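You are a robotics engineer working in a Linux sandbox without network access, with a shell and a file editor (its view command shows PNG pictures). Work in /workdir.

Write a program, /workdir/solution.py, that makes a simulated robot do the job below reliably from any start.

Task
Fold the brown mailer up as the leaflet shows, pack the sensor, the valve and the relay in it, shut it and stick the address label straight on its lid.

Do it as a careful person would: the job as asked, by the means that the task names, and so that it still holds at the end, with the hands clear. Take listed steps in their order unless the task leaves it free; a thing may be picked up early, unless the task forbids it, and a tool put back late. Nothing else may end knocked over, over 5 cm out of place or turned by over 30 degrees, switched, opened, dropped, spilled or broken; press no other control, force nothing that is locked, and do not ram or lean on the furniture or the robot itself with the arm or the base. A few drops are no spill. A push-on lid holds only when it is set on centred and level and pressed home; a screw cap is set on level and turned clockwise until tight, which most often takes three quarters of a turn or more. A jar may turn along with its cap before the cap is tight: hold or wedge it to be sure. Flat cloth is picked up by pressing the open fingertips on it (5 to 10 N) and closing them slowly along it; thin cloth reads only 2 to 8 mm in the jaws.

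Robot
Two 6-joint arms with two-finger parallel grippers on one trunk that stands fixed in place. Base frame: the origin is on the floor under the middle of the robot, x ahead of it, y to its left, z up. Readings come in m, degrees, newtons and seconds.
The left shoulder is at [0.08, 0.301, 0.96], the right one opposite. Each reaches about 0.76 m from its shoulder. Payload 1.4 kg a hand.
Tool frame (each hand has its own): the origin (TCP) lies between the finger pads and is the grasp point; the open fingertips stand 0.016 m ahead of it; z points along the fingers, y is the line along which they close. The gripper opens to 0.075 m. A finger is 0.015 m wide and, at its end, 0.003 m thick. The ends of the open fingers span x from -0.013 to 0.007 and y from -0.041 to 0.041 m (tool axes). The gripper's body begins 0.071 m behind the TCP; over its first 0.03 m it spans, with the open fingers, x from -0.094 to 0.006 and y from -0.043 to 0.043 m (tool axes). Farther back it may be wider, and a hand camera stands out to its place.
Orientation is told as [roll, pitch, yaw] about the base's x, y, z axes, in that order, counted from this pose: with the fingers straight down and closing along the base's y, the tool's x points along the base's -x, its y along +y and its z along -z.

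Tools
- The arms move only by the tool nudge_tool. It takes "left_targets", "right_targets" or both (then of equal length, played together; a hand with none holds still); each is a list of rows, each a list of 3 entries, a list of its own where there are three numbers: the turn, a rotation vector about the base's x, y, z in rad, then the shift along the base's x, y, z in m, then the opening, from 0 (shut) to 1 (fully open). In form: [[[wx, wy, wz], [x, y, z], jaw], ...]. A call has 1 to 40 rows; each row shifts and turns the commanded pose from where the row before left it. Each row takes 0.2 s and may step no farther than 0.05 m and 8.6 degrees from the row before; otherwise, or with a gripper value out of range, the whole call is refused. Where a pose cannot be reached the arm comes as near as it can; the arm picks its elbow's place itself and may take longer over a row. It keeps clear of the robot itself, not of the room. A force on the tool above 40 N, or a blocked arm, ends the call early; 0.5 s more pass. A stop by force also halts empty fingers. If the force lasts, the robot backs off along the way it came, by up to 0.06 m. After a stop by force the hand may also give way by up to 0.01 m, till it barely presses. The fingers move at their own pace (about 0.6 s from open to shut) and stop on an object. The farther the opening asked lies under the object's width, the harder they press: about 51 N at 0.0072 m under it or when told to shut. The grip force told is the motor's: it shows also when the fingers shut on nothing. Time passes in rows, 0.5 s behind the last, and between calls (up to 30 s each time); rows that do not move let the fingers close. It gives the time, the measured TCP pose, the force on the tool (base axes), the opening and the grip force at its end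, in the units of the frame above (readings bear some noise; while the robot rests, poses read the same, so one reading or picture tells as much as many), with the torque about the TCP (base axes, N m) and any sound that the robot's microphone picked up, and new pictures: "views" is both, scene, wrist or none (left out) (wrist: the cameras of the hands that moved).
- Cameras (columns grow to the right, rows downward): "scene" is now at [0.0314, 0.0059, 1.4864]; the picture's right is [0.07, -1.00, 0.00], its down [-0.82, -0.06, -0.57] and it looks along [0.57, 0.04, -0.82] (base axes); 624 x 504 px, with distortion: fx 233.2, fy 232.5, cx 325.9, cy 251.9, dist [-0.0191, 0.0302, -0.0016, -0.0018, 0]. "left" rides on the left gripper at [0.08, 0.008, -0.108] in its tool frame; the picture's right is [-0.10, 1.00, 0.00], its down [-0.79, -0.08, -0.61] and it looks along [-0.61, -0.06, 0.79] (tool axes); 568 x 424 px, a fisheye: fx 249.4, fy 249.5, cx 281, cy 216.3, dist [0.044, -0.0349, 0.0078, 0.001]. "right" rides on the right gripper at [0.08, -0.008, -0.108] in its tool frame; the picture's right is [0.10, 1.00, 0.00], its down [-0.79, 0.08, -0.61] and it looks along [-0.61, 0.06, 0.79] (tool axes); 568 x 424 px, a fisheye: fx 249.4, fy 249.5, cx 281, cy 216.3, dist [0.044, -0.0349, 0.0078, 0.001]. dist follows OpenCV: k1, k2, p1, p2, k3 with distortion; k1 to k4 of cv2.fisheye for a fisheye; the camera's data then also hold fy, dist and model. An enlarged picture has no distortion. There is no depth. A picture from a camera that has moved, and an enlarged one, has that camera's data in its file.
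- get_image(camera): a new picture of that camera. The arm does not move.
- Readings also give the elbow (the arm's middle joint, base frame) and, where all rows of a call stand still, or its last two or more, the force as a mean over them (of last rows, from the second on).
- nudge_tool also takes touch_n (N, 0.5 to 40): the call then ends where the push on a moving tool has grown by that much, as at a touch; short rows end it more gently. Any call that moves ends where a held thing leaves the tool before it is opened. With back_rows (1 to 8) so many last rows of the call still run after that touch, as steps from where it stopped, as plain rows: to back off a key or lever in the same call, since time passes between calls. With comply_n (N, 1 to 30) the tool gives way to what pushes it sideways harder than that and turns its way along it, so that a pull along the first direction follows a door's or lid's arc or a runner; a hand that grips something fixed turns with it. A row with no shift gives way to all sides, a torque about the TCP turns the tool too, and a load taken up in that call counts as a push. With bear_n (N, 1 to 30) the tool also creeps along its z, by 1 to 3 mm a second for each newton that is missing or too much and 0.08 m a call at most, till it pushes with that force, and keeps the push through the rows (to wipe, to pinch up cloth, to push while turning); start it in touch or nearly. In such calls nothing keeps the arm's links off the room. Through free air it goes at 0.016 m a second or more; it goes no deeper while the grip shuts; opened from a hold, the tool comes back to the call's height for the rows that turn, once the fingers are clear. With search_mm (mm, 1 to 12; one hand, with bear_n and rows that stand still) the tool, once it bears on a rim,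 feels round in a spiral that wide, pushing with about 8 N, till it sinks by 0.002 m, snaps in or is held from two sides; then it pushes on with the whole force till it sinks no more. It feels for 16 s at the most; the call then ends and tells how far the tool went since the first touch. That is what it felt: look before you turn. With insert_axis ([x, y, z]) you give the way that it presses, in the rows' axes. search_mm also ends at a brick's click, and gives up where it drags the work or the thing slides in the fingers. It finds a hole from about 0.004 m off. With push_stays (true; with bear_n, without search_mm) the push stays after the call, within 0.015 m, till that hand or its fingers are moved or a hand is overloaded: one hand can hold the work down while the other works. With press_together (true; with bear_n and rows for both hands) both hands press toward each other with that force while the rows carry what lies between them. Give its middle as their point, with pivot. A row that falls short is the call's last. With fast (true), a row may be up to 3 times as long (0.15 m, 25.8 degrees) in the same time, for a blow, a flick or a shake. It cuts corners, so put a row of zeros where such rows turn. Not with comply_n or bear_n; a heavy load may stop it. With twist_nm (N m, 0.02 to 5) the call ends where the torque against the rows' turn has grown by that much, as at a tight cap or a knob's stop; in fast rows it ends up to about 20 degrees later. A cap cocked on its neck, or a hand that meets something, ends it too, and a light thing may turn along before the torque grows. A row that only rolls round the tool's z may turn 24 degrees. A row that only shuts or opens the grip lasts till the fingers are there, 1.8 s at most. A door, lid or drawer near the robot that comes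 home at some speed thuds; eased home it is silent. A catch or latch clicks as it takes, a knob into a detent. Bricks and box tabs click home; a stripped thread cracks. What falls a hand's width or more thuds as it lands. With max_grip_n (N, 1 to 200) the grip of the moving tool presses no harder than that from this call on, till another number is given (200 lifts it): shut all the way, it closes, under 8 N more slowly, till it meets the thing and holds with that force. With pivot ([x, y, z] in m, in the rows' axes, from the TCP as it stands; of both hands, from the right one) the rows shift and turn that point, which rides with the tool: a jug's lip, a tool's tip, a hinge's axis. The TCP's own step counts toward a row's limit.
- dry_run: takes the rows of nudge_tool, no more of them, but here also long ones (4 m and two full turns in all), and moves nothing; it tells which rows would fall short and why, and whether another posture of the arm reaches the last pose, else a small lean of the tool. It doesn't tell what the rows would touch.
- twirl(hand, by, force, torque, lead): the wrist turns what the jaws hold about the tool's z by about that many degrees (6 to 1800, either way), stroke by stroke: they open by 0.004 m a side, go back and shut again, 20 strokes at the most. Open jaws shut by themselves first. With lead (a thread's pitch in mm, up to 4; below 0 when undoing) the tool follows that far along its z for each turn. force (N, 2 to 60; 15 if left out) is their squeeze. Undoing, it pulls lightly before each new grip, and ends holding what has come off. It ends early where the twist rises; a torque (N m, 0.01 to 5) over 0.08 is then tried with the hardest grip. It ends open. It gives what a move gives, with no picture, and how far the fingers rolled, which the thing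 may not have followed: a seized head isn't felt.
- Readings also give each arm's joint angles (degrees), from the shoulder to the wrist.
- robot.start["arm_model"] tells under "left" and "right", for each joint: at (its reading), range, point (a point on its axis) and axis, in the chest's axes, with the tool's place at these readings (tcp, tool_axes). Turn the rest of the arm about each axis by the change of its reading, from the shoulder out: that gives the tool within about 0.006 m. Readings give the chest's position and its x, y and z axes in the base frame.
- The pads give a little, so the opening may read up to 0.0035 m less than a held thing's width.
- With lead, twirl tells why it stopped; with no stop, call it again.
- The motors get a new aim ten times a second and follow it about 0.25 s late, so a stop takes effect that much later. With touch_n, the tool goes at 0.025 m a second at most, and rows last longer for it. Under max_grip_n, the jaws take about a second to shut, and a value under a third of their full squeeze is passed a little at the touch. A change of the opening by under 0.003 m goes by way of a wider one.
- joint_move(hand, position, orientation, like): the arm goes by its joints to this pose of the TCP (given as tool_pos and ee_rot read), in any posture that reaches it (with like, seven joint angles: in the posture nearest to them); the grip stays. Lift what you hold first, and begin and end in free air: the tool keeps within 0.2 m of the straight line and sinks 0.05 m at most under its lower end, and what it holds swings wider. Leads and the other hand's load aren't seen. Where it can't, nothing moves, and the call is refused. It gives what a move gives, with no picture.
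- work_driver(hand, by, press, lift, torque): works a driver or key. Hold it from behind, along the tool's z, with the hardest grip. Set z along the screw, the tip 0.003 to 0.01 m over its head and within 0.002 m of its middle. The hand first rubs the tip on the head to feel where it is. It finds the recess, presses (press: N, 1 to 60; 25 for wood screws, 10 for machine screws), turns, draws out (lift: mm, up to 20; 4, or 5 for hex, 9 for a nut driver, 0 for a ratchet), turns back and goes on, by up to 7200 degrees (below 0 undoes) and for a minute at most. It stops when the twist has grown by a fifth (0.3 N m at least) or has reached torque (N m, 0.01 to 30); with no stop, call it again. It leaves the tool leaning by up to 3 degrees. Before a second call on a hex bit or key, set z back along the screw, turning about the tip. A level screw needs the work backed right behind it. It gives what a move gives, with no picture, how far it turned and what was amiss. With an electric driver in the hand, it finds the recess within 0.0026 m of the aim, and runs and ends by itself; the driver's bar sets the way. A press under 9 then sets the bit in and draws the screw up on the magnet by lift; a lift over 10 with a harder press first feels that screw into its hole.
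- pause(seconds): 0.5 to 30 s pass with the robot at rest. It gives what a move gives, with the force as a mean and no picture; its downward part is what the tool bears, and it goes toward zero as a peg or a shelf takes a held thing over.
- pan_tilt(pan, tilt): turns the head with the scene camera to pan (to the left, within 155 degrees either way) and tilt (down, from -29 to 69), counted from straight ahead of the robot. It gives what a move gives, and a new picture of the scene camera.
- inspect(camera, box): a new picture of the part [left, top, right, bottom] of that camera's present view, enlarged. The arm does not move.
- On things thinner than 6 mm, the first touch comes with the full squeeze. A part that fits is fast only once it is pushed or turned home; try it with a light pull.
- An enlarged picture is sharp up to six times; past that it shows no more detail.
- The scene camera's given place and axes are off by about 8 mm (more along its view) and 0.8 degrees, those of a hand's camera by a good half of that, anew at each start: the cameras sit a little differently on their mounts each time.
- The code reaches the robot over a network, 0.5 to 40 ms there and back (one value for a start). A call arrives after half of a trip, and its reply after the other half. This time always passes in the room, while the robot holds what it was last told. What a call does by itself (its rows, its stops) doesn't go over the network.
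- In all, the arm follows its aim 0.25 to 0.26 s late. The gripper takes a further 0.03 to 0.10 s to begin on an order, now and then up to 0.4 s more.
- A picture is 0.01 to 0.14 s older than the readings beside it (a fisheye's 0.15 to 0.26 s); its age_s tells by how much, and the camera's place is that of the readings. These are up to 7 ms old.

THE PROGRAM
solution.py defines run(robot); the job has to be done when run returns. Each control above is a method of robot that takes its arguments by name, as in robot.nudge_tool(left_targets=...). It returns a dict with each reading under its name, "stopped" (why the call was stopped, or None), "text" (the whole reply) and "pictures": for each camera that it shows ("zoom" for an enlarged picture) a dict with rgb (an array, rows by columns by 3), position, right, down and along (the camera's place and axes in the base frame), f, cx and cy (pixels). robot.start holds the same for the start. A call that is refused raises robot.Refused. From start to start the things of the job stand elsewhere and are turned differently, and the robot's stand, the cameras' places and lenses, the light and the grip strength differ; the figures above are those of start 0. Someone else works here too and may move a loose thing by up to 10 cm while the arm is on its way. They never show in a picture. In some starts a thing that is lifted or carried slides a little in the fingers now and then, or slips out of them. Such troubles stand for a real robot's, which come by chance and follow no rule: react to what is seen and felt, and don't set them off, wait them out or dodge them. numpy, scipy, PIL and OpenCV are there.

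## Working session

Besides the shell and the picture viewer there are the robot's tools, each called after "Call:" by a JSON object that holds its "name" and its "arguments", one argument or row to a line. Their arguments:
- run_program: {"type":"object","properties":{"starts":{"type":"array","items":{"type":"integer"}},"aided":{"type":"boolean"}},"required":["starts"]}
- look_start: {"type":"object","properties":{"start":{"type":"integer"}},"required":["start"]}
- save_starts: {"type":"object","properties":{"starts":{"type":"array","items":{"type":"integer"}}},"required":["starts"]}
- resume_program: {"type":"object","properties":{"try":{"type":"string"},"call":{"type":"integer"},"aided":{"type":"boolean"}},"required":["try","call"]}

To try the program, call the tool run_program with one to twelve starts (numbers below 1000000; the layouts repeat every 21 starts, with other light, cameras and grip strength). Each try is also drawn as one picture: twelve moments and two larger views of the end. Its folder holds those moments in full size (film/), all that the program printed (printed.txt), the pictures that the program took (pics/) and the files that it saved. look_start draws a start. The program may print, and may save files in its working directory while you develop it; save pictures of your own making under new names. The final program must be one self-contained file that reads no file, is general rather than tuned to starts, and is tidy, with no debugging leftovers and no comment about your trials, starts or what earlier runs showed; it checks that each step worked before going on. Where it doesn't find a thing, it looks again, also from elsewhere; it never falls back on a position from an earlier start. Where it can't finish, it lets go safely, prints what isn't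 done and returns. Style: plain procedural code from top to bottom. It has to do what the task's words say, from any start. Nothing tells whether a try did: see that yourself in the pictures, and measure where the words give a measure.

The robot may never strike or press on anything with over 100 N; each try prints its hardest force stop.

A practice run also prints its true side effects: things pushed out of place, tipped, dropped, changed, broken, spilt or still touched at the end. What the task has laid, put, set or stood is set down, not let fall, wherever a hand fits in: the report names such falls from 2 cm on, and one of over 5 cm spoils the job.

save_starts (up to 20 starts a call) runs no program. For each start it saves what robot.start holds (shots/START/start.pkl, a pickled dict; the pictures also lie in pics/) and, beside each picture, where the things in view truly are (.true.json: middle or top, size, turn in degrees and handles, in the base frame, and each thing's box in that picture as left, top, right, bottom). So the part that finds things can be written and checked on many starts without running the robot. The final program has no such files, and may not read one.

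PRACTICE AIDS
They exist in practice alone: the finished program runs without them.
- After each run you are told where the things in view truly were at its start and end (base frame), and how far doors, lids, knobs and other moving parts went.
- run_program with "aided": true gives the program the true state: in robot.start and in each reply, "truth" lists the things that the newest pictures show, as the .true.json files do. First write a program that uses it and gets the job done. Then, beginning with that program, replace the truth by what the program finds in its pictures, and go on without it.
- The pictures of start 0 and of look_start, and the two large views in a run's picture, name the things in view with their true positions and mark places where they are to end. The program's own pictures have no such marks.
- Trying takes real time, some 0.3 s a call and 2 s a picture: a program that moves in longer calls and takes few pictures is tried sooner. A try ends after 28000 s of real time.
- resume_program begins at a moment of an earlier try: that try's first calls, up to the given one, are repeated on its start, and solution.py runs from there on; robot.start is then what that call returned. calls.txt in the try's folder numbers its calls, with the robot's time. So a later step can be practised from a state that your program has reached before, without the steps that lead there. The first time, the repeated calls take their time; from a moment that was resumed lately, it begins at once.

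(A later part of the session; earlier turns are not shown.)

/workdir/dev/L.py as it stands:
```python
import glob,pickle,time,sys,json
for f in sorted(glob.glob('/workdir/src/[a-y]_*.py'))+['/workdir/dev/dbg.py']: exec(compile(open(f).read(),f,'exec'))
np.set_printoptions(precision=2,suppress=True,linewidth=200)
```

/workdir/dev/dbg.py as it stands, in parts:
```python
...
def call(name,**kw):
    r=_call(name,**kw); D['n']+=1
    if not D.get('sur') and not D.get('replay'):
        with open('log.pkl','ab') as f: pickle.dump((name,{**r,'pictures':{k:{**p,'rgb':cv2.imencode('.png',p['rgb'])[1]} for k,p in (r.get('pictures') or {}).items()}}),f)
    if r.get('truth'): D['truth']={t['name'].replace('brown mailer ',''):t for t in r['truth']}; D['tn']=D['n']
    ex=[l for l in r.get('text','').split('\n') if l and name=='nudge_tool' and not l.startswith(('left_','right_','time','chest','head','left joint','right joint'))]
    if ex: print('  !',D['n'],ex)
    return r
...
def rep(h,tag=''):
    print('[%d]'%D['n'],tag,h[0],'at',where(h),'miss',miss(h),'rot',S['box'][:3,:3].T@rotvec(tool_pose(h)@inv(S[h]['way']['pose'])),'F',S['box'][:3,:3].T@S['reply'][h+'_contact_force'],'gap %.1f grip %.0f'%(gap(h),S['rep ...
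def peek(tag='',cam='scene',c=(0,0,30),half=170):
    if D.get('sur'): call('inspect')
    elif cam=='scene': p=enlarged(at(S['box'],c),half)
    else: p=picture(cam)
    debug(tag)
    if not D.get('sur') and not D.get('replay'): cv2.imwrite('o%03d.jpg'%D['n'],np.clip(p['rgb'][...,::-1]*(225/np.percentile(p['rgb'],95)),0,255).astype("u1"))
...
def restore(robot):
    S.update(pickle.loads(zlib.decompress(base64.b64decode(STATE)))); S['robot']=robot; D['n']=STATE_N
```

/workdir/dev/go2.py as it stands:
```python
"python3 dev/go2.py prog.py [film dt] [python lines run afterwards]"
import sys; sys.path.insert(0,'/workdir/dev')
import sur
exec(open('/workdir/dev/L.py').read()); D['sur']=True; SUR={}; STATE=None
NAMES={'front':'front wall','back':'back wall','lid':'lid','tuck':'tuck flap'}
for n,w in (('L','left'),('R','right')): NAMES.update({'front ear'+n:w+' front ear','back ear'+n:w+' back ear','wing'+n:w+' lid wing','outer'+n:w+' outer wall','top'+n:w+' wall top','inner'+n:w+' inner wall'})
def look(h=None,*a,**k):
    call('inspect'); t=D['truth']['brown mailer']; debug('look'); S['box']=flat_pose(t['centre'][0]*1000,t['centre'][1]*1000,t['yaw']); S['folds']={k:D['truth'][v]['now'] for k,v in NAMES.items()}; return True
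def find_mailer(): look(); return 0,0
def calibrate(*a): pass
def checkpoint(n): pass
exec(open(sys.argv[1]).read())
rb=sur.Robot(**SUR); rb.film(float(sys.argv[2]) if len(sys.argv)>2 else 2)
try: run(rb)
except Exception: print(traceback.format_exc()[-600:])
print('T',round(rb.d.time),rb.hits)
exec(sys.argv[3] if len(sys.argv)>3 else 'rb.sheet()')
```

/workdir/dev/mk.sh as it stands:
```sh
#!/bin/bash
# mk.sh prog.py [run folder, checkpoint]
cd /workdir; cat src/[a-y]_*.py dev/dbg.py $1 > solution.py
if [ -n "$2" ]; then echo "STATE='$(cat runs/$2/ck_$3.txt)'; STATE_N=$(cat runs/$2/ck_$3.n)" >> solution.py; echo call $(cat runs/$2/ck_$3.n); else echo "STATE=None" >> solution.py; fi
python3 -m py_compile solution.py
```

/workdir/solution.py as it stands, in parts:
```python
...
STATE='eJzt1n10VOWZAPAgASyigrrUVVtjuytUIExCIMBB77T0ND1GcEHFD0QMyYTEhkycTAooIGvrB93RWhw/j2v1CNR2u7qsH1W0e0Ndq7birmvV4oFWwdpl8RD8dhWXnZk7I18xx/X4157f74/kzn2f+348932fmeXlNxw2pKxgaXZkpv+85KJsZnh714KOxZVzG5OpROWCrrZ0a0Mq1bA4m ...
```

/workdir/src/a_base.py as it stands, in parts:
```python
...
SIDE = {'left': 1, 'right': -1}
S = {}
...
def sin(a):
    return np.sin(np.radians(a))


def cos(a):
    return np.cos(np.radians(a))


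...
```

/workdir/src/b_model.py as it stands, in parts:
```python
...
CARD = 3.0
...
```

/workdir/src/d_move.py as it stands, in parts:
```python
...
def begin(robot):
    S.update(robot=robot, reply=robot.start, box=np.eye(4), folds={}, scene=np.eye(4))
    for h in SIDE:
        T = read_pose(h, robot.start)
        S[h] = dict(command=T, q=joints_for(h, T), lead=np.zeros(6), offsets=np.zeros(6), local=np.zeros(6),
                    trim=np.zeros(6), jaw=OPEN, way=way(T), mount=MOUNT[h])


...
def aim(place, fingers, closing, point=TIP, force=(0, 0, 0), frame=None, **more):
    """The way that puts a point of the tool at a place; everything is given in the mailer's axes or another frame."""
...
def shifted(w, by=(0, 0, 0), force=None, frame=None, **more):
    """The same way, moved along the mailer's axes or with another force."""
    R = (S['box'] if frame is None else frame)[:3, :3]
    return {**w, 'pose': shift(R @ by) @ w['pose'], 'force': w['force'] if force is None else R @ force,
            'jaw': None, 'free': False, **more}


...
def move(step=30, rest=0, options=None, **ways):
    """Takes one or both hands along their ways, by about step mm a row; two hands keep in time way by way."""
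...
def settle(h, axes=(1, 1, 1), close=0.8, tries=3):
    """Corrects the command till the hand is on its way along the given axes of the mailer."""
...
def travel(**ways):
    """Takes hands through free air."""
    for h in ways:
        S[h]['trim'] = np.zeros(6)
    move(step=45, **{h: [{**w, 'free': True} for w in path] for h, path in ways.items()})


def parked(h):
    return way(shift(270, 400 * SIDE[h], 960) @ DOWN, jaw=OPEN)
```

```bash
cd /workdir && head -42 runs/029_start1/printed.txt | cut -c1-140
```

```text
shut vertical
[34] 0 r at [38.5 -0.9  2.4] miss [-1.5 -0.9 -0.6] rot [-0.2  0.1 -0. ] F [-0.6  0.9 15.9] gap 0.1 grip 40
[35] 3 r at [40.3  1.1  2.5] miss [ 0.3  1.1 -0.5] rot [-0.1  0.1 -0.2] F [ 0.3 -2.2 16. ] gap 0.1 grip 40
[36] 6 r at [40.8  2.4  2.6] miss [ 0.8  2.4 -0.4] rot [ 0.1 -0.  -0.2] F [-0.5 -5.9 14.9] gap 0.1 grip 39
[37] 9 r at [39.4 13.7  3.1] miss [-0.6 13.7  0.1] rot [2.8 0.  0.2] F [-1.  -4.5 14.8] gap 0.1 grip 40
[38]  |  box[-10.   2.   1.] y1 t0
[39] 0 r at [35.7 19.1  2.5] miss [-4.3 19.1 -0.5] rot [4.4 0.3 0.8] F [-0.9  2.2 14.5] gap 0.1 grip 40
[40] -6 r at [36.  15.7  2. ] miss [-4.  15.7 -1. ] rot [ 3.7 -0.1  1. ] F [-0.5  5.4 15.1] gap 0.1 grip 40
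[41] -9 r at [36.7  3.6  0.8] miss [-3.3  3.6 -2.2] rot [ 1.2 -0.   0.9] F [-2.3  7.2 19.1] gap 0.1 grip 40
[42]  |  box[-11.   2.   1.] y1 t0
[43] 0 r at [35.4  4.4  2.2] miss [-4.6  4.4 -0.8] rot [1.  0.7 0.4] F [-1.2 -0.8 14.9] gap 0.1 grip 40
[46] look None [-2.1  4.3 -0.3  0.   0.   0.  -0.  -0.   0. ] 0.99 |  box[-11.  -4.   2.] y0 t0
shut cam down
[52] 0 r at [41.3 -2.8  4.1] miss [ 1.3 -2.8 -2.9] rot [-0.7 -0.5 -0.3] F [ 0.9 -0.9 14.9] gap 0.0 grip 40
[53] 3 r at [43.  -1.1  4.1] miss [ 3.  -1.1 -2.9] rot [-0.4 -0.5 -0.6] F [ 2.2 -4.5 15.1] gap 0.0 grip 40
[54] 6 r at [42.7  0.   4.3] miss [ 2.7  0.  -2.7] rot [-0.2 -0.4 -0.6] F [ 0.9 -6.9 13.6] gap 0.0 grip 40
[55] 9 r at [44.6 21.   5.4] miss [ 4.6 21.  -1.6] rot [ 4.6 -0.8 -1. ] F [-0.7 -7.   8. ] gap 0.0 grip 40
[56]  |  box[-9.  8.  1.] y2 t0
[57] 0 r at [42.9 17.5  3.8] miss [ 2.9 17.5 -3.2] rot [ 4.  -0.9 -0.7] F [ 1.   0.3 12.2] gap 0.0 grip 40
[58] -6 r at [42.6 12.3  2.5] miss [ 2.6 12.3 -4.5] rot [ 2.9 -0.8 -0.5] F [ 1.3  5.1 13.1] gap 0.0 grip 40
[59] -9 r at [42.2 -2.1  2. ] miss [ 2.2 -2.1 -5. ] rot [-0.9 -0.3 -0.7] F [ 6.6  5.5 24.2] gap 0.0 grip 41
[60]  |  box[-11.  -1.   1.] y2 t0
[61] 0 r at [42.  -0.   3.8] miss [ 2.  -0.  -3.2] rot [-0.8 -0.  -0.9] F [ 0.8  0.2 13.9] gap 0.0 grip 40
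[64] look None [-2.9  3.2  0.6  0.   0.   0.  -0.  -0.   0. ] 0.97 |  box[-12.  -4.   1.] y2 t0
open vertical
[70] 0 r at [42.2 -2.3  2.5] miss [ 2.2 -2.3 -0.5] rot [-0.1 -0.8  0.2] F [ 0.6 -2.8 15.1] gap 74.7 grip 0
[71] 3 r at [43.2 -0.7  2.6] miss [ 3.2 -0.7 -0.4] rot [ 0.2 -0.9  0.1] F [-1.2 -3.9 13.6] gap 74.6 grip 0
[72] 6 r at [43.7  0.6  2.7] miss [ 3.7  0.6 -0.3] rot [ 0.6 -1.1  0.1] F [ 0.9 -7.5 13.1] gap 74.7 grip 0
[73] 9 r at [43.   5.   3.4] miss [3.  5.  0.4] rot [ 1.2 -0.9  0.5] F [ 1.5 -7.9 13.5] gap 74.9 grip 1
[74]  |  box[-10.  -4.   1.] y1 t0
[75] 0 r at [41.6  1.2  2.7] miss [ 1.6  1.2 -0.3] rot [ 0.6 -0.8  0.8] F [ 0.2 -0.3 15. ] gap 74.8 grip 0
[76] -6 r at [41.6 -2.8  2.7] miss [ 1.6 -2.8 -0.3] rot [-0.1 -1.2  1. ] F [-2.4  6.  16.5] gap 74.4 grip 0
[77] -9 r at [41.9 -6.4  1.4] miss [ 1.9 -6.4 -1.6] rot [-0.9 -1.2  1. ] F [ 0.6  5.7 15.5] gap 75.0 grip 0
[78]  |  box[-9. -5.  1.] y1 t0
[79] 0 r at [41.9 -1.   2.4] miss [ 1.9 -1.  -0.6] rot [ 0.  -0.8  0.7] F [-0.7 -0.8 15.5] gap 75.1 grip 0
[82] look None [-0.5  1.5  0.3  0.   0.   0.  -0.   0.  -0. ] 0.98 |  box[-9. -5.  1.] y1 t0
shut side
[88] 0 r at [40.8  3.2  0.7] miss [ 0.8  3.2 -3.3] rot [ 0.7 -0.6  0.1] F [ 1.  -1.4 10.9] gap 0.0 grip 44
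[89] 3 r at [42.1  4.6  0.7] miss [ 2.1  4.6 -3.3] rot [ 0.9 -0.5 -0.1] F [ 1.2 -4.2 11.4] gap 0.0 grip 45
[90] 6 r at [42.6  6.   0.8] miss [ 2.6  6.  -3.2] rot [ 1.1 -0.5 -0.2] F [ 1.7 -8.9 14.4] gap 0.0 grip 44
[91] 9 r at [44.2 21.9  1.4] miss [ 4.2 21.9 -2.6] rot [ 4.4 -0.9 -0.6] F [ 5.  -5.1 16.4] gap 0.0 grip 44
[92]  |  box[-9.  6.  1.] y2 t0
```

```bash
cd /workdir && cat > dev/e15.py <<'E'
SUR=dict(pose=(0.411,0.009,-79),k=0.0012)
def run(robot):
    if STATE: restore(robot)
    else: begin(robot); travel(**{h:[parked(h)] for h in SIDE}); calibrate(*find_mailer()); checkpoint('cal')
    h,g='left','right'; hinge=np.array([-30,-59,1.5]); out=-Y; sign=-1; L=65
    hold=aim([-10,100,6],[-sin(30),0,-cos(30)],-Y)
    travel(right=[shifted(hold,80*Z,jaw=0),shifted(hold,15*Z)]); move(step=6,right=[hold,shifted(hold,force=-16*Z)])
    first=True
    for jaw,lean,down,radial in ((75,3,2,7),(75,3,5,7),(24,10,5,7),(24,25,5,7),(24,45,5,7),(24,10,5,4),(75,3,5,4),(24,25,5,4)):
        def finger(a,r,push=0,turning=0,**k):
            u,n=out*cos(a)+Z*sin(a),Z*cos(a)-out*sin(a)
            return aim(hinge+r*u-CARD/2*n,-out*sin(lean)-Z*cos(lean),sign*out,[0,sign*jaw/2,16],turning*n-push*u,**k)
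        print(jaw,lean,down,radial)
        if first: travel(left=[shifted(finger(0,L+6),70*Z,jaw=jaw)]); first=False
        move(step=10,left=[shifted(finger(0,L+6),25*Z,jaw=jaw)])
        look(h); start=finger(0,L+6)
        move(step=6,left=[shifted(start,8*Z)]); settle(h,close=1.2)
        move(step=4,left=[start,shifted(start,force=-down*Z)]); rep(h,'down')
        move(step=3,left=[finger(0,L+6,1,-down/2-1),finger(0,L,3,-down/2-1),finger(0,L,radial,-down)]); rep(h,'in')
        move(step=3,left=[finger(0,L,radial,0),finger(4,L,radial,0.5)]); rep(h,'4'); peek()
        move(step=3,left=[finger(11,L,radial,1)]); rep(h,'11'); peek()
        move(step=5,left=[finger(11,L),finger(11,L+15)])
    rep(g); move(right=[hold,shifted(hold,80*Z)],left=[shifted(S[h]['way'],60*Z)])
E
dev/mk.sh dev/e15.py 026_start1 cal; python3 dev/go2.py dev/e15.py 2.5 "pass" | cut -c1-170 | tail -3
```

```text
call 29
[87]  | front=8 back=1 Lbackear=1 Rbackear=1 box[-0.  0.  2.] y-0 t1
[88]  r at [-14.46  97.05   5.75] miss [-4.69  2.27 -0.25] rot [0.76 1.23 0.78] F [ 0.76 -0.03 19.03] gap -2.4 grip 33
T 98 {'LIMIT right q3': (1.5, 5), 'GUARD left j5/right forearm': (48.8, 21), 'GUARD left j45/right forearm': (23.0, 21), 'left j5 / right forearm': (73.2, 12), 'GUARD lef
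```

Call:
{"name": "resume_program", "arguments": {
  "try": "026_start1",
  "call": 29,
  "aided": true
}}

```text
start 1: the program crashed; ended at 58 s after 3 calls; force stops 0; side effects: parcel back is still touched; picture: runs/030_start1/film.png
truly, at the start (base frame, m): brown mailer middle [0.411, 0.009, 0.741], turned -79.0 degrees; sensor middle [0.532, 0.277, 0.748], turned 169.0 degrees; brown mailer inside top [0.415, 0.01, 0.743], turned -79.0 degrees; valve middle [0.412, 0.402, 0.749], turned -170.0 degrees; relay middle [0.496, 0.401, 0.75], turned -95.0 degrees; address label middle [0.513, -0.358, 0.815], turned -112.0 degrees; brown mailer left inner wall middle [0.375, 0.203, 0.741], turned to 0.0 degrees (shut 90.0, open 0.0); brown mailer left wall top middle [0.381, 0.168, 0.741], turned to 0.0 degrees (shut 90.0, open 0.0); brown mailer left outer wall middle [0.388, 0.133, 0.741], turned to -0.0 degrees (shut 90.0, open 0.0); brown mailer left front ear middle [0.301, 0.107, 0.741], turned to -0.0 degrees (shut 90.0, open 0.0); brown mailer left back ear middle [0.478, 0.14, 0.741], turned to 0.0 degrees (shut 90.0, open 0.0); label feeder middle [0.548, -0.372, 0.777], turned -112.0 degrees; brown mailer left lid wing middle [0.57, 0.147, 0.741], turned to 0.0 degrees (shut 90.0, open 0.0); brown mailer front wall middle [0.321, -0.008, 0.741], turned to 0.0 degrees (shut 90.0, open 0.0); brown mailer right inner wall middle [0.447, -0.185, 0.741], turned to 0.0 degrees (shut 90.0, open 0.0); brown mailer back wall middle [0.501, 0.026, 0.741], turned to -0.0 degrees (shut 90.0, open 0.0)
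truly, at the end (base frame, m): brown mailer middle [0.411, 0.009, 0.742], turned -79.0 degrees; sensor middle [0.532, 0.277, 0.748], turned 169.0 degrees; brown mailer inside top [0.415, 0.01, 0.743], turned -79.0 degrees; valve middle [0.412, 0.402, 0.749], turned -170.0 degrees; relay middle [0.496, 0.401, 0.75], turned -95.0 degrees; address label middle [0.513, -0.358, 0.815], turned -112.0 degrees; brown mailer back wall middle [0.501, 0.026, 0.741], turned to -0.0 degrees (shut 90.0, open 0.0); brown mailer lid middle [0.589, 0.042, 0.741], turned to 0.0 degrees (shut 90.0, open 0.0); brown mailer left back ear middle [0.478, 0.14, 0.742], turned to 0.0 degrees (shut 90.0, open 0.0); brown mailer left front ear middle [0.301, 0.107, 0.742], turned to -0.0 degrees (shut 90.0, open 0.0); brown mailer right back ear middle [0.521, -0.089, 0.742], turned to 0.0 degrees (shut 90.0, open 0.0); brown mailer left outer wall middle [0.388, 0.133, 0.742], turned to 0.0 degrees (shut 90.0, open 0.0); brown mailer front wall middle [0.321, -0.008, 0.742], turned to -0.0 degrees (shut 90.0, open 0.0); brown mailer left lid wing middle [0.57, 0.147, 0.742], turned to 0.0 degrees (shut 90.0, open 0.0); brown mailer right lid wing middle [0.609, -0.062, 0.742], turned to 0.1 degrees (shut 90.0, open 0.0); brown mailer left wall top middle [0.381, 0.168, 0.742], turned to -0.0 degrees (shut 90.0, open 0.0)
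truly, parts that move: brown mailer left inner wall turns from 90 (shut) to 0 (open) degrees: 0 at the start, 0 to 0 on the way, 0 at the end; brown mailer left wall top turns from 90 (shut) to 0 (open) degrees: 0 at the start, 0 to 0 on the way, -0 at the end; brown mailer left outer wall turns from 90 (shut) to 0 (open) degrees: -0 at the start, -0 to -0 on the way, 0 at the end; brown mailer left front ear turns from 90 (shut) to 0 (open) degrees: -0 at the start, -0 to -0 on the way, -0 at the end; brown mailer left back ear turns from 90 (shut) to 0 (open) degrees: 0 at the start, 0 to 0 on the way, 0 at the end; brown mailer left lid wing turns from 90 (shut) to 0 (open) degrees: 0 at the start, 0 to 0 on the way, 0 at the end; brown mailer front wall turns from 90 (shut) to 0 (open) degrees: 0 at the start, 0 to 0 on the way, -0 at the end; brown mailer right inner wall turns from 90 (shut) to 0 (open) degrees: 0 at the start, 0 to 0 on the way, 0 at the end
75 3 2 7
  ! 32 ['left hand out of reach, approached as far as the arm can: row 11 (row 11: the arm would meet the other arm; short by 0.019 m and 3.0 degrees)']
Traceback (most recent call last):
  File "solution.py", line 775, in run
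    if first: travel(left=[shifted(finger(0,L+6),70*Z,jaw=jaw)]); first=False
              ~~~~~~^^^^^^^^^^^^^^^^^^^^^^^^^^^^^^^^^^^^^^^^^^^^
  File "solution.py", line 532, in travel
    move(step=45, **{h: [{**w, 'free': True} for w in path] for h, path in ways.items()})
    ~~~~^^^^^^^^^^^^^^^^^^^^^^^^^^^^^^^^^^^^^^^^^^^^^^^^^^^^^^^^^^^^^^^^^^^^^^^^^^^^^^^^^
  File "solution.py", line 502, in move
    raise Failed('a move ended short: %s' % (reply['stopped'] or reply['text'].split('out of reach')[1][:160]))
<run_path>.Failed: a move ended short: , approached as far as the arm can: row 11 (row 11: the arm would meet the other arm; short by 0.019 m and 3.0 degrees)
right_tool_pos: [0.5041, 0.0267, 0.7567]
```

```bash
cd /workdir && sed -i 's/hinge=np.array(\[-30,-59,1.5\])/hinge=np.array([-35,-59,1.5])/; s/hold=aim(\[-10,100,6\],\[-sin(30),0,-cos(30)\],-Y)/hold=aim([5,50,4],[-sin(42),0,-cos(42)],-X)/' dev/e15.py && dev/mk.sh dev/e15.py 026_start1 cal; python3 dev/go2.py dev/e15.py 2.5 "rb.sheet(views=((90,10),(0,50)),n=4,W=300,H=250,sc=500)" | cut -c1-400 | tail -3
```

```text
call 29
[86]  | front=10 lid=-1 box[-0.  0.  1.] y-0 t0
[87]  r at [ 1.61 44.69  3.61] miss [-4.68  0.9  -0.39] rot [-0.08  1.55 -0.31] F [ 0.58  0.45 18.21] gap -2.4 grip 33
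T 96 {'GUARD left j5/right forearm': (15.0, 18), 'BODY left j4': (44.8, 62), 'BODY left forearm': (33.6, 62), 'BODY left wrist': (39.0, 62), 'BODY left j5': (21.4, 62), 'BODY left j45': (24.4, 62), 'BODY left cam': (3.1, 62)}
```

```bash
cd /workdir && sed -i 's/(24,45,5,7)/(24,30,3,7)/; s/(24,25,5,7)/(24,20,5,7)/; s/aim(\[5,50,4\]/aim([15,50,4]/' dev/e15.py && dev/mk.sh dev/e15.py 026_start1 cal; python3 dev/go2.py dev/e15.py 2.5 "pass" | cut -c1-400 | tail -1
```

```text
call 29
T 95 {'BODY left j4': (9.8, 61), 'BODY left wrist': (1.1, 61)}
```

Call:
{"name": "resume_program", "arguments": {
  "try": "026_start1",
  "call": 29,
  "aided": true
}}

```text
start 1: the program ran to its end; ended at 157 s after 104 calls; force stops 0; side effects: none; picture: runs/031_start1/film.png
truly, at the start (base frame, m): brown mailer middle [0.411, 0.009, 0.741], turned -79.0 degrees; sensor middle [0.532, 0.277, 0.748], turned 169.0 degrees; brown mailer inside top [0.415, 0.01, 0.743], turned -79.0 degrees; valve middle [0.412, 0.402, 0.749], turned -170.0 degrees; relay middle [0.496, 0.401, 0.75], turned -95.0 degrees; address label middle [0.513, -0.358, 0.815], turned -112.0 degrees; brown mailer left inner wall middle [0.375, 0.203, 0.741], turned to 0.0 degrees (shut 90.0, open 0.0); brown mailer left wall top middle [0.381, 0.168, 0.741], turned to 0.0 degrees (shut 90.0, open 0.0); brown mailer left outer wall middle [0.388, 0.133, 0.741], turned to -0.0 degrees (shut 90.0, open 0.0); brown mailer left front ear middle [0.301, 0.107, 0.741], turned to -0.0 degrees (shut 90.0, open 0.0); brown mailer left back ear middle [0.478, 0.14, 0.741], turned to 0.0 degrees (shut 90.0, open 0.0); label feeder middle [0.548, -0.372, 0.777], turned -112.0 degrees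; brown mailer left lid wing middle [0.57, 0.147, 0.741], turned to 0.0 degrees (shut 90.0, open 0.0); brown mailer front wall middle [0.321, -0.008, 0.741], turned to 0.0 degrees (shut 90.0, open 0.0); brown mailer right inner wall middle [0.447, -0.185, 0.741], turned to 0.0 degrees (shut 90.0, open 0.0); brown mailer back wall middle [0.501, 0.026, 0.741], turned to -0.0 degrees (shut 90.0, open 0.0)
truly, at the end (base frame, m): brown mailer middle [0.415, 0.013, 0.741], turned -82.0 degrees; sensor middle [0.532, 0.277, 0.748], turned 169.0 degrees; brown mailer inside top [0.419, 0.013, 0.743], turned -82.0 degrees; valve middle [0.412, 0.402, 0.749], turned -170.0 degrees; relay middle [0.496, 0.401, 0.75], turned -95.0 degrees; address label middle [0.513, -0.358, 0.815], turned -112.0 degrees; brown mailer back wall middle [0.506, 0.025, 0.741], turned to 0.0 degrees (shut 90.0, open 0.0); brown mailer front wall middle [0.325, 0.0, 0.742], turned to 1.2 degrees (shut 90.0, open 0.0); brown mailer left front ear middle [0.309, 0.115, 0.742], turned to 0.0 degrees (shut 90.0, open 0.0); brown mailer right back ear middle [0.521, -0.09, 0.742], turned to 0.0 degrees (shut 90.0, open 0.0); brown mailer right outer wall middle [0.433, -0.112, 0.742], turned to 0.2 degrees (shut 90.0, open 0.0); brown mailer lid middle [0.595, 0.038, 0.742], turned to 0.0 degrees (shut 90.0, open 0.0); brown mailer right wall top middle [0.438, -0.148, 0.742], turned to -0.0 degrees (shut 90.0, open 0.0); brown mailer left back ear middle [0.488, 0.14, 0.742], turned to 0.2 degrees (shut 90.0, open 0.0); brown mailer right lid wing middle [0.61, -0.067, 0.742], turned to 0.0 degrees (shut 90.0, open 0.0); brown mailer right front ear middle [0.342, -0.115, 0.742], turned to 0.0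 degrees (shut 90.0, open 0.0)
truly, parts that move: brown mailer left inner wall turns from 90 (shut) to 0 (open) degrees: 0 at the start, 0 to 0 on the way, 0 at the end; brown mailer left wall top turns from 90 (shut) to 0 (open) degrees: 0 at the start, 0 to 0 on the way, -0 at the end; brown mailer left outer wall turns from 90 (shut) to 0 (open) degrees: -0 at the start, -0 to 0.2 on the way, 0.1 at the end; brown mailer left front ear turns from 90 (shut) to 0 (open) degrees: -0 at the start, -0 to -0 on the way, 0 at the end; brown mailer left back ear turns from 90 (shut) to 0 (open) degrees: 0 at the start, 0 to 0.2 on the way, 0.2 at the end; brown mailer left lid wing turns from 90 (shut) to 0 (open) degrees: 0 at the start, 0 to 0 on the way, 0 at the end; brown mailer front wall turns from 90 (shut) to 0 (open) degrees: 0 at the start, 0 to 6 on the way, 1.2 at the end; brown mailer right inner wall turns from 90 (shut) to 0 (open) degrees: 0 at the start, 0 to 0 on the way, 0 at the end
-0.4  0.5] F [-0.9 -1.2  6.5] gap 23.7 grip 0
[93] in l at [ -29.1 -121.1    2. ] miss [5.9 2.9 2. ] rot [ 0.5 -0.9  0.1] F [-2.6 -6.4  3.7] gap 24.4 grip 2
[94] 4 l at [ -29.1 -120.4    4.6] miss [5.9 3.6 0. ] rot [ 0.5 -0.7  0.1] F [-0.5 -5.  -2.5] gap 24.6 grip 2
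[95]  | front=2 box[-10.  -5.   2.] y0 t0
[96] 11 l at [-31.  -98.1  25.2] miss [ 4.  25.  12.8] rot [ 4.9 -1.   1.5] F [ 0.3 -0.6 -0.6] gap 23.9 grip 0
[97]  | front=1 box[-10.  -5.   1.] y0 t0
24 10 5 4
[101] look left [-1.5  1.6 -0.4 -0.3 -0.4 -0.6 -0.4 -0.4 -0. ] 0.95 | front=1 box[-10.  -5.   1.] y0 t0
[104] down l at [ -35.  -130.5    0.4] miss [-0.  -0.5  0.4] rot [-0.1  0.  -0.1] F [ 1.5 -1.3  9.1] gap 23.8 grip 0
[105] in l at [ -33.6 -122.4    0.7] miss [1.4 1.6 0.7] rot [ 0.3 -0.2 -0.1] F [-3.3 -5.2  6. ] gap 24.6 grip 2
[106] 4 l at [ -33.2 -121.7    2.9] miss [ 1.8  2.3 -1.7] rot [ 0.3 -0.2 -0.1] F [-0.6 -4.3 -2.3] gap 24.6 grip 2
[107]  | front=2 box[-9. -6.  2.] y1 t0
[108] 11 l at [ -33.5 -121.2    8.9] miss [ 1.5  1.8 -3.5] rot [ 0.2  0.  -0. ] F [ 0.2 -3.3 -2.6] gap 24.6 grip 1
[109]  | front=6 box[-9. -6.  2.] y1 t0
75 3 5 4
[113] look left [-0.7  0.2 -0.2 -0.  -0.2 -0.1 -0.4 -0.3  0. ] 0.95 |  box[-9. -6.  1.] y1 t0
[115] down l at [ -34.7 -130.3    0.1] miss [ 0.3 -0.3  0.1] rot [-0.1 -0.1  0.1] F [0.2 0.7 8.9] gap 74.8 grip 0
[116] in l at [ -33.8 -122.8   -0.1] miss [ 1.2  1.2 -0.1] rot [ 0.4  0.1 -0.2] F [-2.7 -5.4  5. ] gap 74.8 grip 0
[117] 4 l at [ -33.6 -121.5    0.9] miss [ 1.4  2.5 -3.7] rot [ 0.4 -0.1 -0.1] F [ 0.  -4.5 -1.7] gap 74.8 grip 0
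[118]  |  box[-8. -7.  1.] y1 t0
[119] 11 l at [ -33.8 -121.     7.3] miss [ 1.2  2.1 -5.1] rot [ 0.3 -0.2  0. ] F [ 1.1 -4.2 -2.3] gap 74.8 grip 0
[120]  | front=5 box[-8. -7.  2.] y1 t0
24 25 5 4
[124] look left [ 1.7 -0.9  0.2  0.2  0.4 -1.8  0.1 -0.1  0.2] 0.93 |  box[-8. -7.  1.] y1 t0
[126] down l at [ -35.3 -130.4    0.9] miss [-0.3 -0.4  0.9] rot [0.2 0.2 0.1] F [ 0.1 -0.4  8.1] gap 23.9 grip 0
[127] in l at [ -33.6 -123.4    1. ] miss [1.4 0.6 1. ] rot [ 0.2  0.1 -0.4] F [-1.5 -5.8  6.7] gap 24.4 grip 2
[128] 4 l at [ -32.8 -121.1    3.2] miss [ 2.2  2.9 -1.3] rot [ 0.4 -0.1 -0.3] F [ 0.2 -4.5 -2.5] gap 24.4 grip 2
[129]  | front=2 box[-10.  -6.   2.] y1 t0
[130] 11 l at [ -30.9 -106.6   18.1] miss [ 4.1 16.5  5.6] rot [ 3.  -0.8  0.4] F [ 0.1  0.2 -1.5] gap 24.1 grip 0
[131]  | front=1 box[-10.  -6.   1.] y1 t0
[132]  r at [13.3 46.8 -0.5] miss [-0.3 -1.1 -4.5] rot [-0.3 -0.1 -0.2] F [ 1.1 -1.1 18.3] gap 0.1 grip 39
```

```bash
cd /workdir && head -36 runs/031_start1/printed.txt | cut -c1-130
```

```text
75 3 2 7
[35] look left [ 0.3 -0.9 -0.1  0.2  0.1 -0.  -0.3 -0.2  0.2] 0.91 |  box[-8. -7.  1.] y1 t0
[38] down l at [ -35.3 -127.1    0.3] miss [-0.3  2.9  0.3] rot [0.6 0.1 0. ] F [0.5 0.7 6.4] gap 75.0 grip 0
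[39] in l at [ -35.  -120.6    0.5] miss [-0.   3.4  0.5] rot [ 1.   0.1 -0. ] F [-1.2 -7.7  3. ] gap 75.0 grip 0
[40] 4 l at [ -37.4 -117.7    1.5] miss [-2.4  6.2 -3. ] rot [ 1.1  0.2 -0.1] F [-1.7 -6.2 -2.4] gap 75.0 grip 0
[41]  |  box[-9. -4.  1.] y-1 t0
[42] 11 l at [ -38.1 -116.9    5.9] miss [-3.1  6.2 -6.5] rot [ 1.1  0.5 -0.2] F [-1.1 -6.  -2.5] gap 75.0 grip 0
[43]  | front=4 box[-9. -4.  2.] y-1 t0
75 3 5 7
[47] look left [-1.5  2.5 -0.9 -0.5 -0.5 -1.1 -0.3 -0.2  0.4] 0.95 |  box[-10.  -4.   1.] y-1 t0
[50] down l at [ -32.3 -130.5   -0.9] miss [ 2.7 -0.5 -0.9] rot [-0.1 -0.6 -0.4] F [-0.5 -0.9  7.6] gap 74.9 grip 0
[51] in l at [ -31.7 -121.3   -1.1] miss [ 3.3  2.7 -1.1] rot [ 0.2 -0.6  0.1] F [-3.3 -9.3  5.5] gap 75.0 grip 0
[52] 4 l at [ -32.  -120.2   -0. ] miss [ 3.   3.8 -4.6] rot [ 0.2 -0.6 -0. ] F [-0.4 -6.1 -2.4] gap 75.0 grip 0
[53]  | front=1 box[-8. -5.  2.] y0 t0
[54] 11 l at [ -32.8 -119.6    5.4] miss [ 2.2  3.5 -7. ] rot [ 0.1 -0.5 -0. ] F [-0.4 -6.2 -2.6] gap 75.0 grip 0
[55]  | front=5 box[-8. -5.  2.] y0 t0
24 10 5 7
[59] look left [ 0.5  0.  -0.4 -0.   0.1 -1.5 -0.2 -0.1  0.6] 0.95 |  box[-8. -5.  1.] y0 t0
[64] down l at [ -35.9 -131.1   -0.2] miss [-0.9 -1.1 -0.2] rot [ 0.1 -0.1  0.2] F [0.2 0.5 7. ] gap 24.0 grip 0
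[65] in l at [ -34.7 -120.3    0.2] miss [0.3 3.7 0.2] rot [ 0.7 -0.2 -0.3] F [-2.2 -7.   3.4] gap 24.6 grip 2
[66] 4 l at [ -34.4 -119.6    3.9] miss [ 0.6  4.4 -0.6] rot [ 0.7  0.1 -0.2] F [-1.2 -6.  -3.6] gap 24.6 grip 3
[67]  | front=3 box[-9. -5.  2.] y1 t0
[68] 11 l at [ -34.8 -118.9    9.2] miss [ 0.2  4.2 -3.2] rot [ 0.7  0.1 -0.2] F [-0.2 -6.2 -3.1] gap 24.6 grip 3
[69]  | front=6 box[-9. -5.  2.] y1 t1
24 20 5 7
[73] look left [ 0.3  0.1 -0.3 -0.   0.1 -1.6  0.1 -0.1  0.4] 0.95 |  box[-10.  -5.   1.] y1 t0
[78] down l at [ -36.1 -131.7    0.6] miss [-1.1 -1.7  0.6] rot [-0.   0.5  0.1] F [ 0.2 -0.6  9.1] gap 24.1 grip 0
[79] in l at [ -32.8 -120.9    0.8] miss [2.2 3.1 0.8] rot [ 0.7 -0.2 -0.1] F [-1.7 -6.7  5.1] gap 24.5 grip 2
[80] 4 l at [ -33.  -119.7    4.5] miss [ 2.   4.2 -0. ] rot [ 0.8 -0.2 -0.2] F [ 1.3 -6.7 -1.1] gap 24.4 grip 3
[81]  | front=2 box[-10.  -4.   2.] y0 t0
[82] 11 l at [-29.  -92.3  23.4] miss [ 6.  30.8 11. ] rot [ 6.3 -1.2  0.9] F [-0.2 -0.3 -1.9] gap 24.5 grip 0
[83]  | front=1 box[-10.  -4.   1.] y0 t0
24 30 3 7
[87] look left [ 0.4  0.2 -0.2 -0.1  0.1 -1.7  0.2 -0.1  0.3] 0.94 | front=1 box[-10.  -4.   1.] y0 t0
[92] down l at [ -32.9 -129.5    1.3] miss [2.1 0.5 1.3] rot [-0.  -0.4  0.5] F [-0.9 -1.2  6.5] gap 23.7 grip 0
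[93] in l at [ -29.1 -121.1    2. ] miss [5.9 2.9 2. ] rot [ 0.5 -0.9  0.1] F [-2.6 -6.4  3.7] gap 24.4 grip 2
```

```bash
cd /workdir && cat > dev/e13.py <<'E'
SUR=dict(pose=(0.411,0.009,-79),k=0.002)
def run(robot):
    if STATE: restore(robot)
    else: begin(robot); travel(**{h:[parked(h)] for h in SIDE}); calibrate(*find_mailer()); checkpoint('cal')
    def z(t): peek(t,c=(0,-20,20),half=170)
    h,g='left','right'; hinge=np.array([-35,-59,1.5]); out=-Y; sign=-1; L=65; stiff=5
    hold=aim([25,35,4],[-sin(45),-0.1,-cos(45)],-X)
    def finger(a,r,push=0,turning=0,drop=0,side=0,lean=4.5,jaw=75):
        u,n=out*cos(a)+Z*sin(a),Z*cos(a)-out*sin(a)
        return aim(hinge+r*u-CARD/2*n-drop*Z,-out*sin(lean)-Z*cos(lean)+side*X,sign*out,[0,sign*jaw/2,16],turning*n-push*u,jaw=jaw)
    def holder(w):
        f=S['box'][:3,:3].T@w['force']; return shifted(hold,force=[-0.4*f[0],-0.4*f[1],-17])
    def go(W,step=8): move(step=step,**{h:W,g:[holder(w) for w in W]})
    def F(a): return stiff*min(a,0.44*a+7)/46
    travel(left=[shifted(finger(0,L+6),70*Z,jaw=75),shifted(finger(0,L+6),25*Z)],right=[shifted(hold,[30,0,100],jaw=0),shifted(hold,15*Z)])
    look(h); start=finger(0,L+6)
    move(step=6,left=[shifted(start,8*Z)],right=[hold,shifted(hold,force=-17*Z)]); settle(h,close=1.2)
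    go([start,shifted(start,force=-5*Z),finger(0,L+6,1,-3),finger(0,L,3,-3),finger(0,L,7,-5)],3); rep(h,'in'); rep(g)
    for A in ((0,4,11),(18,),(25,),(32,)):
        go([finger(a,L,8,F(a)+0.7) for a in A],3); rep(h,A[-1]); z('')
    go([finger(30,L),finger(20,L+4),finger(8,L+10),finger(4,L+12,lean=20,jaw=24)]); z('rest'); checkpoint('lifted')
    def arc(a,k=1):
        t=np.clip((a-50)/40,0,1); return finger(a,L-13*t,k*4*(1-t),k*F(a),7*(1-t),0.7*np.clip((a-10)/50,0,1),20,24)
    go([finger(8,L+6,0,0,7,0,20,24),arc(9)]+[arc(a) for a in range(20,61,10)],6); rep(h,60); z(60)
    go([arc(a) for a in range(70,91,10)]); rep(h,90); z(90); rep(g)
    go([arc(a,0) for a in range(80,29,-10)],12); z('free')
    call('pause',seconds=20); z('20s')
    go([arc(a) for a in range(40,91,10)]); rep(h,90); z(90)
    call('pause',seconds=20); z('held 20s')
    go([arc(a,0) for a in range(80,29,-10)],12); z('free')
    go([arc(a) for a in range(40,121,10)]); rep(h,120); z(120)
    for top in (150,175):
        go([arc(a) for a in range(top-25,top+1,5)]); rep(h,top); z(top)
        if top>170:
            go([arc(178,1.6)]); rep(h,top); z('hard')
        go([arc(a,0) for a in range(top-10,59,-10)],12); z('free')
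        if top<170: go([arc(a) for a in range(70,141,10)])
    call('pause',seconds=30); z('30s')
    go([arc(a) for a in range(70,176,10)]+[arc(178,1.6)]); call('pause',seconds=30); z('held')
    go([arc(a,0) for a in range(165,59,-10)],12); z('free')
    call('pause',seconds=30); z('30s')
    move(**{h:[shifted(S[h]['way'],[0,0,80])],g:[hold,shifted(hold,[30,0,100])]}); travel(**{h:[parked(h)] for h in SIDE})
    S['folds']['front']=80; look(moved=20,unsure={'front':20,'front earL':20,'front earR':20}); checkpoint('front')
E
dev/mk.sh dev/e13.py 026_start1 cal; python3 dev/go2.py dev/e13.py 2.5 "rb.sheet(views=((90,10),(0,30)),n=6,W=300,H=250,sc=650)" | cut -c1-300 | grep -v ' l at'
```

```text
call 29
[2] look |  box[411.   9. 742.] y-79 t0
[4] look |  box[0. 0. 2.] y-0 t0
[6]  r at [24.24 33.6   4.4 ] miss [-0.76 -1.4   0.4 ] rot [-0.37  0.14  0.03] F [ 2.86 -1.03 21.4 ] gap -2.4 grip 34
[8]  | front=11 box[-2.  3.  1.] y-1 t0
[10]  | front=18 box[-2.  3.  1.] y-2 t0
[12]  | front=24 box[-2.  4.  1.] y-2 t0
[14]  | front=7 box[-2.  4.  1.] y-2 t0
[16] rest | front=7 box[-2.  4.  1.] y-2 t0
[18] 60 | front=58 box[-3.  6.  2.] y-3 t0
[20] 90 | front=87 box[-4.  7.  1.] y-3 t0
[20]  r at [22.61 36.08  4.33] miss [-2.39  1.08  0.33] rot [0.3  0.49 0.08] F [ 2.19 -1.05 20.68] gap -2.4 grip 34
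[22] free | front=37 box[-4.  7.  1.] y-4 t0
[24] 20s | front=37 box[-4.  7.  1.] y-4 t0
[26] 90 | front=86 box[-4.  7.  1.] y-4 t0
[28] held 20s | front=84 box[-4.  7.  1.] y-4 t0
[30] free | front=37 box[-4.  8.  1.] y-4 t0
[32] 120 | front=113 box[-4.  8.  1.] y-4 t0
[34] 150 | front=143 Lfrontear=-6 Rfrontear=-6 box[-4.  8.  1.] y-4 t0
[36] free | front=68 box[-4.  9.  1.] y-4 t0
[39] 175 | front=163 lid=-1 Lfrontear=-38 Louter=1 Rfrontear=-38 box[-4.  9.  1.] y-4 t0
[41] hard | front=169 back=1 lid=-1 Lfrontear=-46 Louter=1 Rfrontear=-46 Router=1 box[-4.  9.  1.] y-4 t0
[43] free | front=74 box[-4.  9.  1.] y-4 t0
[45] 30s | front=74 box[-4.  9.  1.] y-4 t0
[48] held | front=170 back=1 lid=-1 Lfrontear=-47 Louter=1 Rfrontear=-47 Router=1 box[-4. 10.  1.] y-4 t0
[50] free | front=74 box[-4. 10.  1.] y-4 t0
[52] 30s | front=74 box[-4. 10.  1.] y-4 t0
[55] look | front=81 box[-4. 10.  2.] y-4 t0
T 79 {}
```

Call:
{"name": "resume_program", "arguments": {
  "try": "026_start1",
  "call": 29,
  "aided": true
}}

```text
start 1: the program ran to its end; ended at 251 s after 56 calls; force stops 0; side effects: none; picture: runs/032_start1/film.png
truly, at the start (base frame, m): brown mailer middle [0.411, 0.009, 0.741], turned -79.0 degrees; sensor middle [0.532, 0.277, 0.748], turned 169.0 degrees; brown mailer inside top [0.415, 0.01, 0.743], turned -79.0 degrees; valve middle [0.412, 0.402, 0.749], turned -170.0 degrees; relay middle [0.496, 0.401, 0.75], turned -95.0 degrees; address label middle [0.513, -0.358, 0.815], turned -112.0 degrees; brown mailer left inner wall middle [0.375, 0.203, 0.741], turned to 0.0 degrees (shut 90.0, open 0.0); brown mailer left wall top middle [0.381, 0.168, 0.741], turned to 0.0 degrees (shut 90.0, open 0.0); brown mailer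 left outer wall middle [0.388, 0.133, 0.741], turned to -0.0 degrees (shut 90.0, open 0.0); brown mailer left front ear middle [0.301, 0.107, 0.741], turned to -0.0 degrees (shut 90.0, open 0.0); brown mailer left back ear middle [0.478, 0.14, 0.741], turned to 0.0 degrees (shut 90.0, open 0.0); label feeder middle [0.548, -0.372, 0.777], turned -112.0 degrees; brown mailer left lid wing middle [0.57, 0.147, 0.741], turned to 0.0 degrees (shut 90.0, open 0.0); brown mailer front wall middle [0.321, -0.008, 0.741], turned to 0.0 degrees (shut 90.0, open 0.0); brown mailer right inner wall middle [0.447, -0.185, 0.741], turned to 0.0 degrees (shut 90.0, open 0.0); brown mailer back wall middle [0.501, 0.026, 0.741], turned to -0.0 degrees (shut 90.0, open 0.0)
truly, at the end (base frame, m): brown mailer middle [0.417, 0.013, 0.741], turned -82.0 degrees; sensor middle [0.532, 0.277, 0.748], turned 169.0 degrees; brown mailer inside top [0.421, 0.013, 0.743], turned -82.0 degrees; valve middle [0.412, 0.402, 0.749], turned -170.0 degrees; relay middle [0.496, 0.401, 0.75], turned -95.0 degrees; address label middle [0.513, -0.358, 0.815], turned -112.0 degrees; brown mailer left inner wall middle [0.39, 0.208, 0.742], turned to -0.0 degrees (shut 90.0, open 0.0); label feeder middle [0.548, -0.372, 0.777], turned -112.0 degrees; brown mailer left wall top middle [0.395, 0.173, 0.742], turned to -0.1 degrees (shut 90.0, open 0.0); brown mailer right inner wall middle [0.443, -0.183, 0.742], turned to -0.0 degrees (shut 90.0, open 0.0); brown mailer right front ear middle [0.343, -0.115, 0.742], turned to 0.0 degrees (shut 90.0, open 0.0); brown mailer left front ear middle [0.312, 0.116, 0.742], turned to 0.0 degrees (shut 90.0, open 0.0); brown mailer right wall top middle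 [0.439, -0.148, 0.742], turned to -0.0 degrees (shut 90.0, open 0.0); brown mailer left outer wall middle [0.4, 0.138, 0.742], turned to 0.1 degrees (shut 90.0, open 0.0); brown mailer right outer wall middle [0.434, -0.112, 0.742], turned to 0.1 degrees (shut 90.0, open 0.0); brown mailer left back ear middle [0.49, 0.14, 0.742], turned to 0.0 degrees (shut 90.0, open 0.0)
truly, parts that move: brown mailer left inner wall turns from 90 (shut) to 0 (open) degrees: 0 at the start, 0 to 0 on the way, -0 at the end; brown mailer left wall top turns from 90 (shut) to 0 (open) degrees: 0 at the start, -0.1 to 0 on the way, -0.1 at the end; brown mailer left outer wall turns from 90 (shut) to 0 (open) degrees: -0 at the start, -0 to 0.8 on the way, 0.1 at the end; brown mailer left front ear turns from 90 (shut) to 0 (open) degrees: -0 at the start, -0 to 0.1 on the way, 0 at the end; brown mailer left back ear turns from 90 (shut) to 0 (open) degrees: 0 at the start, 0 to 0 on the way, 0 at the end; brown mailer left lid wing turns from 90 (shut) to 0 (open) degrees: 0 at the start, 0 to 0 on the way, 0 at the end; brown mailer front wall turns from 90 (shut) to 0 (open) degrees: 0 at the start, 0 to 10 on the way, 0 at the end; brown mailer right inner wall turns from 90 (shut) to 0 (open) degrees: 0 at the start, 0 to 0 on the way, -0 at the end
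.9  1.7 -4.3] rot [ 0.6 -0.7  0.1] F [ 2.2  0.4 17.6] gap 0.2 grip 40
[37] 11 l at [ -37.1 -115.3    7.6] miss [-2.1  7.8 -4.8] rot [ 1.   0.2 -0.3] F [-1.  -6.2 -3.7] gap 75.0 grip 0
[38]  | front=5 Louter=1 box[-10.  -3.   2.] y-1 t0
[39] 18 l at [ -38.  -114.2   12.9] miss [-3.   7.  -7.2] rot [ 0.9  0.5 -0.4] F [-1.7 -6.8 -2.7] gap 75.0 grip 0
[40]  | front=9 Louter=1 box[-11.  -2.   2.] y-1 t1
[41] 25 l at [ -39.8 -112.2   19.5] miss [-4.8  6.3 -8.1] rot [ 0.7  0.8 -0.3] F [-0.8 -6.5 -3.7] gap 75.0 grip 0
[42]  | front=10 back=2 Louter=1 box[-11.  -1.   4.] y-2 t2
[43] 32 l at [-28.4 -78.6  32.7] miss [ 6.6 36.3 -2. ] rot [ 6.2 -1.3  0.6] F [ 0.3  1.2 -0.5] gap 75.0 grip 0
[44]  |  box[-12.  -0.   1.] y-2 t0
[46] rest |  box[-12.  -0.   1.] y-2 t0
CHECKPOINT lifted call 46 t 68.8
[47] 60 l at [-34.4 -63.6  59.9] miss [ 0.6 27.5 10.9] rot [ 5.4 -0.5  3.4] F [1.9 0.6 0.4] gap 24.1 grip 0
[48] 60 |  box[-12.  -0.   1.] y-2 t0
[49] 90 l at [-29.7 -27.5  70.5] miss [ 5.3 33.  17. ] rot [ 6.4 -1.8  3.3] F [-1.3 -3.   1. ] gap 24.1 grip 0
[50] 90 |  box[-12.  -0.   1.] y-2 t0
[50]  r at [24.4 38.7 -0.2] miss [ 0.   2.6 -4.2] rot [ 0.5 -0.4  0.2] F [ 1.3  1.8 18. ] gap 0.2 grip 40
[52] free |  box[-12.  -0.   1.] y-2 t0
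[54] 20s |  box[-12.  -0.   1.] y-2 t0
[55] 90 l at [-29.6 -27.6  70.9] miss [ 5.4 32.9 17.4] rot [ 6.5 -1.9  3.2] F [-0.8 -2.5  0.9] gap 24.1 grip 0
[56] 90 |  box[-12.  -0.   1.] y-2 t0
[58] held 20s |  box[-12.  -0.   1.] y-2 t0
[60] free |  box[-12.  -0.   1.] y-2 t0
[61] 120 l at [-40.3  -4.7  53.1] miss [-5.3 29.6  5.8] rot [6.  0.3 3.5] F [-1.5 -2.4 -0.3] gap 24.1 grip 0
[62] 120 |  box[-12.  -0.   1.] y-2 t0
[63] 150 l at [-50.7  -2.7  17. ] miss [-15.7  12.  -11.8] rot [2.3 3.2 2.7] F [-1.  -3.1  0.3] gap 24.1 grip 0
[64] 150 |  box[-12.  -0.   1.] y-2 t0
[66] free |  box[-12.  -0.   1.] y-2 t0
[68] 175 l at [-53.7  -8.3   4.5] miss [-18.7  -0.9  -3. ] rot [-0.5  3.8  1.8] F [-8.1 -6.1 19.6] gap 24.0 grip 0
[69] 175 |  box[-12.  -0.   1.] y-2 t0
[70] 175 l at [-54.8  -9.7   2.5] miss [-19.8  -2.6  -2.3] rot [-1.   4.   1.7] F [-8.2 -7.4 28.2] gap 24.1 grip 0
[71] hard |  box[-12.  -0.   1.] y-2 t0
[73] free |  box[-12.  -0.   1.] y-2 t0
[75] 30s |  box[-12.  -0.   1.] y-2 t0
[78] held |  box[-12.   1.   1.] y-2 t0
[80] free |  box[-12.   1.   1.] y-2 t0
[82] 30s |  box[-12.   1.   1.] y-2 t0
[85] look None [-3.   7.8 -2.8  0.  -0.  -0.   0.   0.  -0.  -4.5 -2.3 -1.6] 0.76 |  box[-12.   1.   1.] y-2 t0
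CHECKPOINT front call 85 t 250.9
```

```bash
cd /workdir && head -16 runs/032_start1/printed.txt | cut -c1-130
```

```text
[32] look left [ 0.6 -1.1 -0.   0.2  0.2 -0.3 -0.4 -0.1  0.2] 0.89 |  box[-8. -7.  1.] y1 t0
[36] in l at [ -33.  -120.6    0.1] miss [2.  3.4 0.1] rot [ 0.4 -0.3  0.1] F [-1.1 -7.6  4.2] gap 75.0 grip 0
[36]  r at [25.3 37.8 -0.3] miss [ 0.9  1.7 -4.3] rot [ 0.6 -0.7  0.1] F [ 2.2  0.4 17.6] gap 0.2 grip 40
[37] 11 l at [ -37.1 -115.3    7.6] miss [-2.1  7.8 -4.8] rot [ 1.   0.2 -0.3] F [-1.  -6.2 -3.7] gap 75.0 grip 0
[38]  | front=5 Louter=1 box[-10.  -3.   2.] y-1 t0
[39] 18 l at [ -38.  -114.2   12.9] miss [-3.   7.  -7.2] rot [ 0.9  0.5 -0.4] F [-1.7 -6.8 -2.7] gap 75.0 grip 0
[40]  | front=9 Louter=1 box[-11.  -2.   2.] y-1 t1
[41] 25 l at [ -39.8 -112.2   19.5] miss [-4.8  6.3 -8.1] rot [ 0.7  0.8 -0.3] F [-0.8 -6.5 -3.7] gap 75.0 grip 0
[42]  | front=10 back=2 Louter=1 box[-11.  -1.   4.] y-2 t2
[43] 32 l at [-28.4 -78.6  32.7] miss [ 6.6 36.3 -2. ] rot [ 6.2 -1.3  0.6] F [ 0.3  1.2 -0.5] gap 75.0 grip 0
[44]  |  box[-12.  -0.   1.] y-2 t0
[46] rest |  box[-12.  -0.   1.] y-2 t0
CHECKPOINT lifted call 46 t 68.8
[47] 60 l at [-34.4 -63.6  59.9] miss [ 0.6 27.5 10.9] rot [ 5.4 -0.5  3.4] F [1.9 0.6 0.4] gap 24.1 grip 0
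[48] 60 |  box[-12.  -0.   1.] y-2 t0
[49] 90 l at [-29.7 -27.5  70.5] miss [ 5.3 33.  17. ] rot [ 6.4 -1.8  3.3] F [-1.3 -3.   1. ] gap 24.1 grip 0
```

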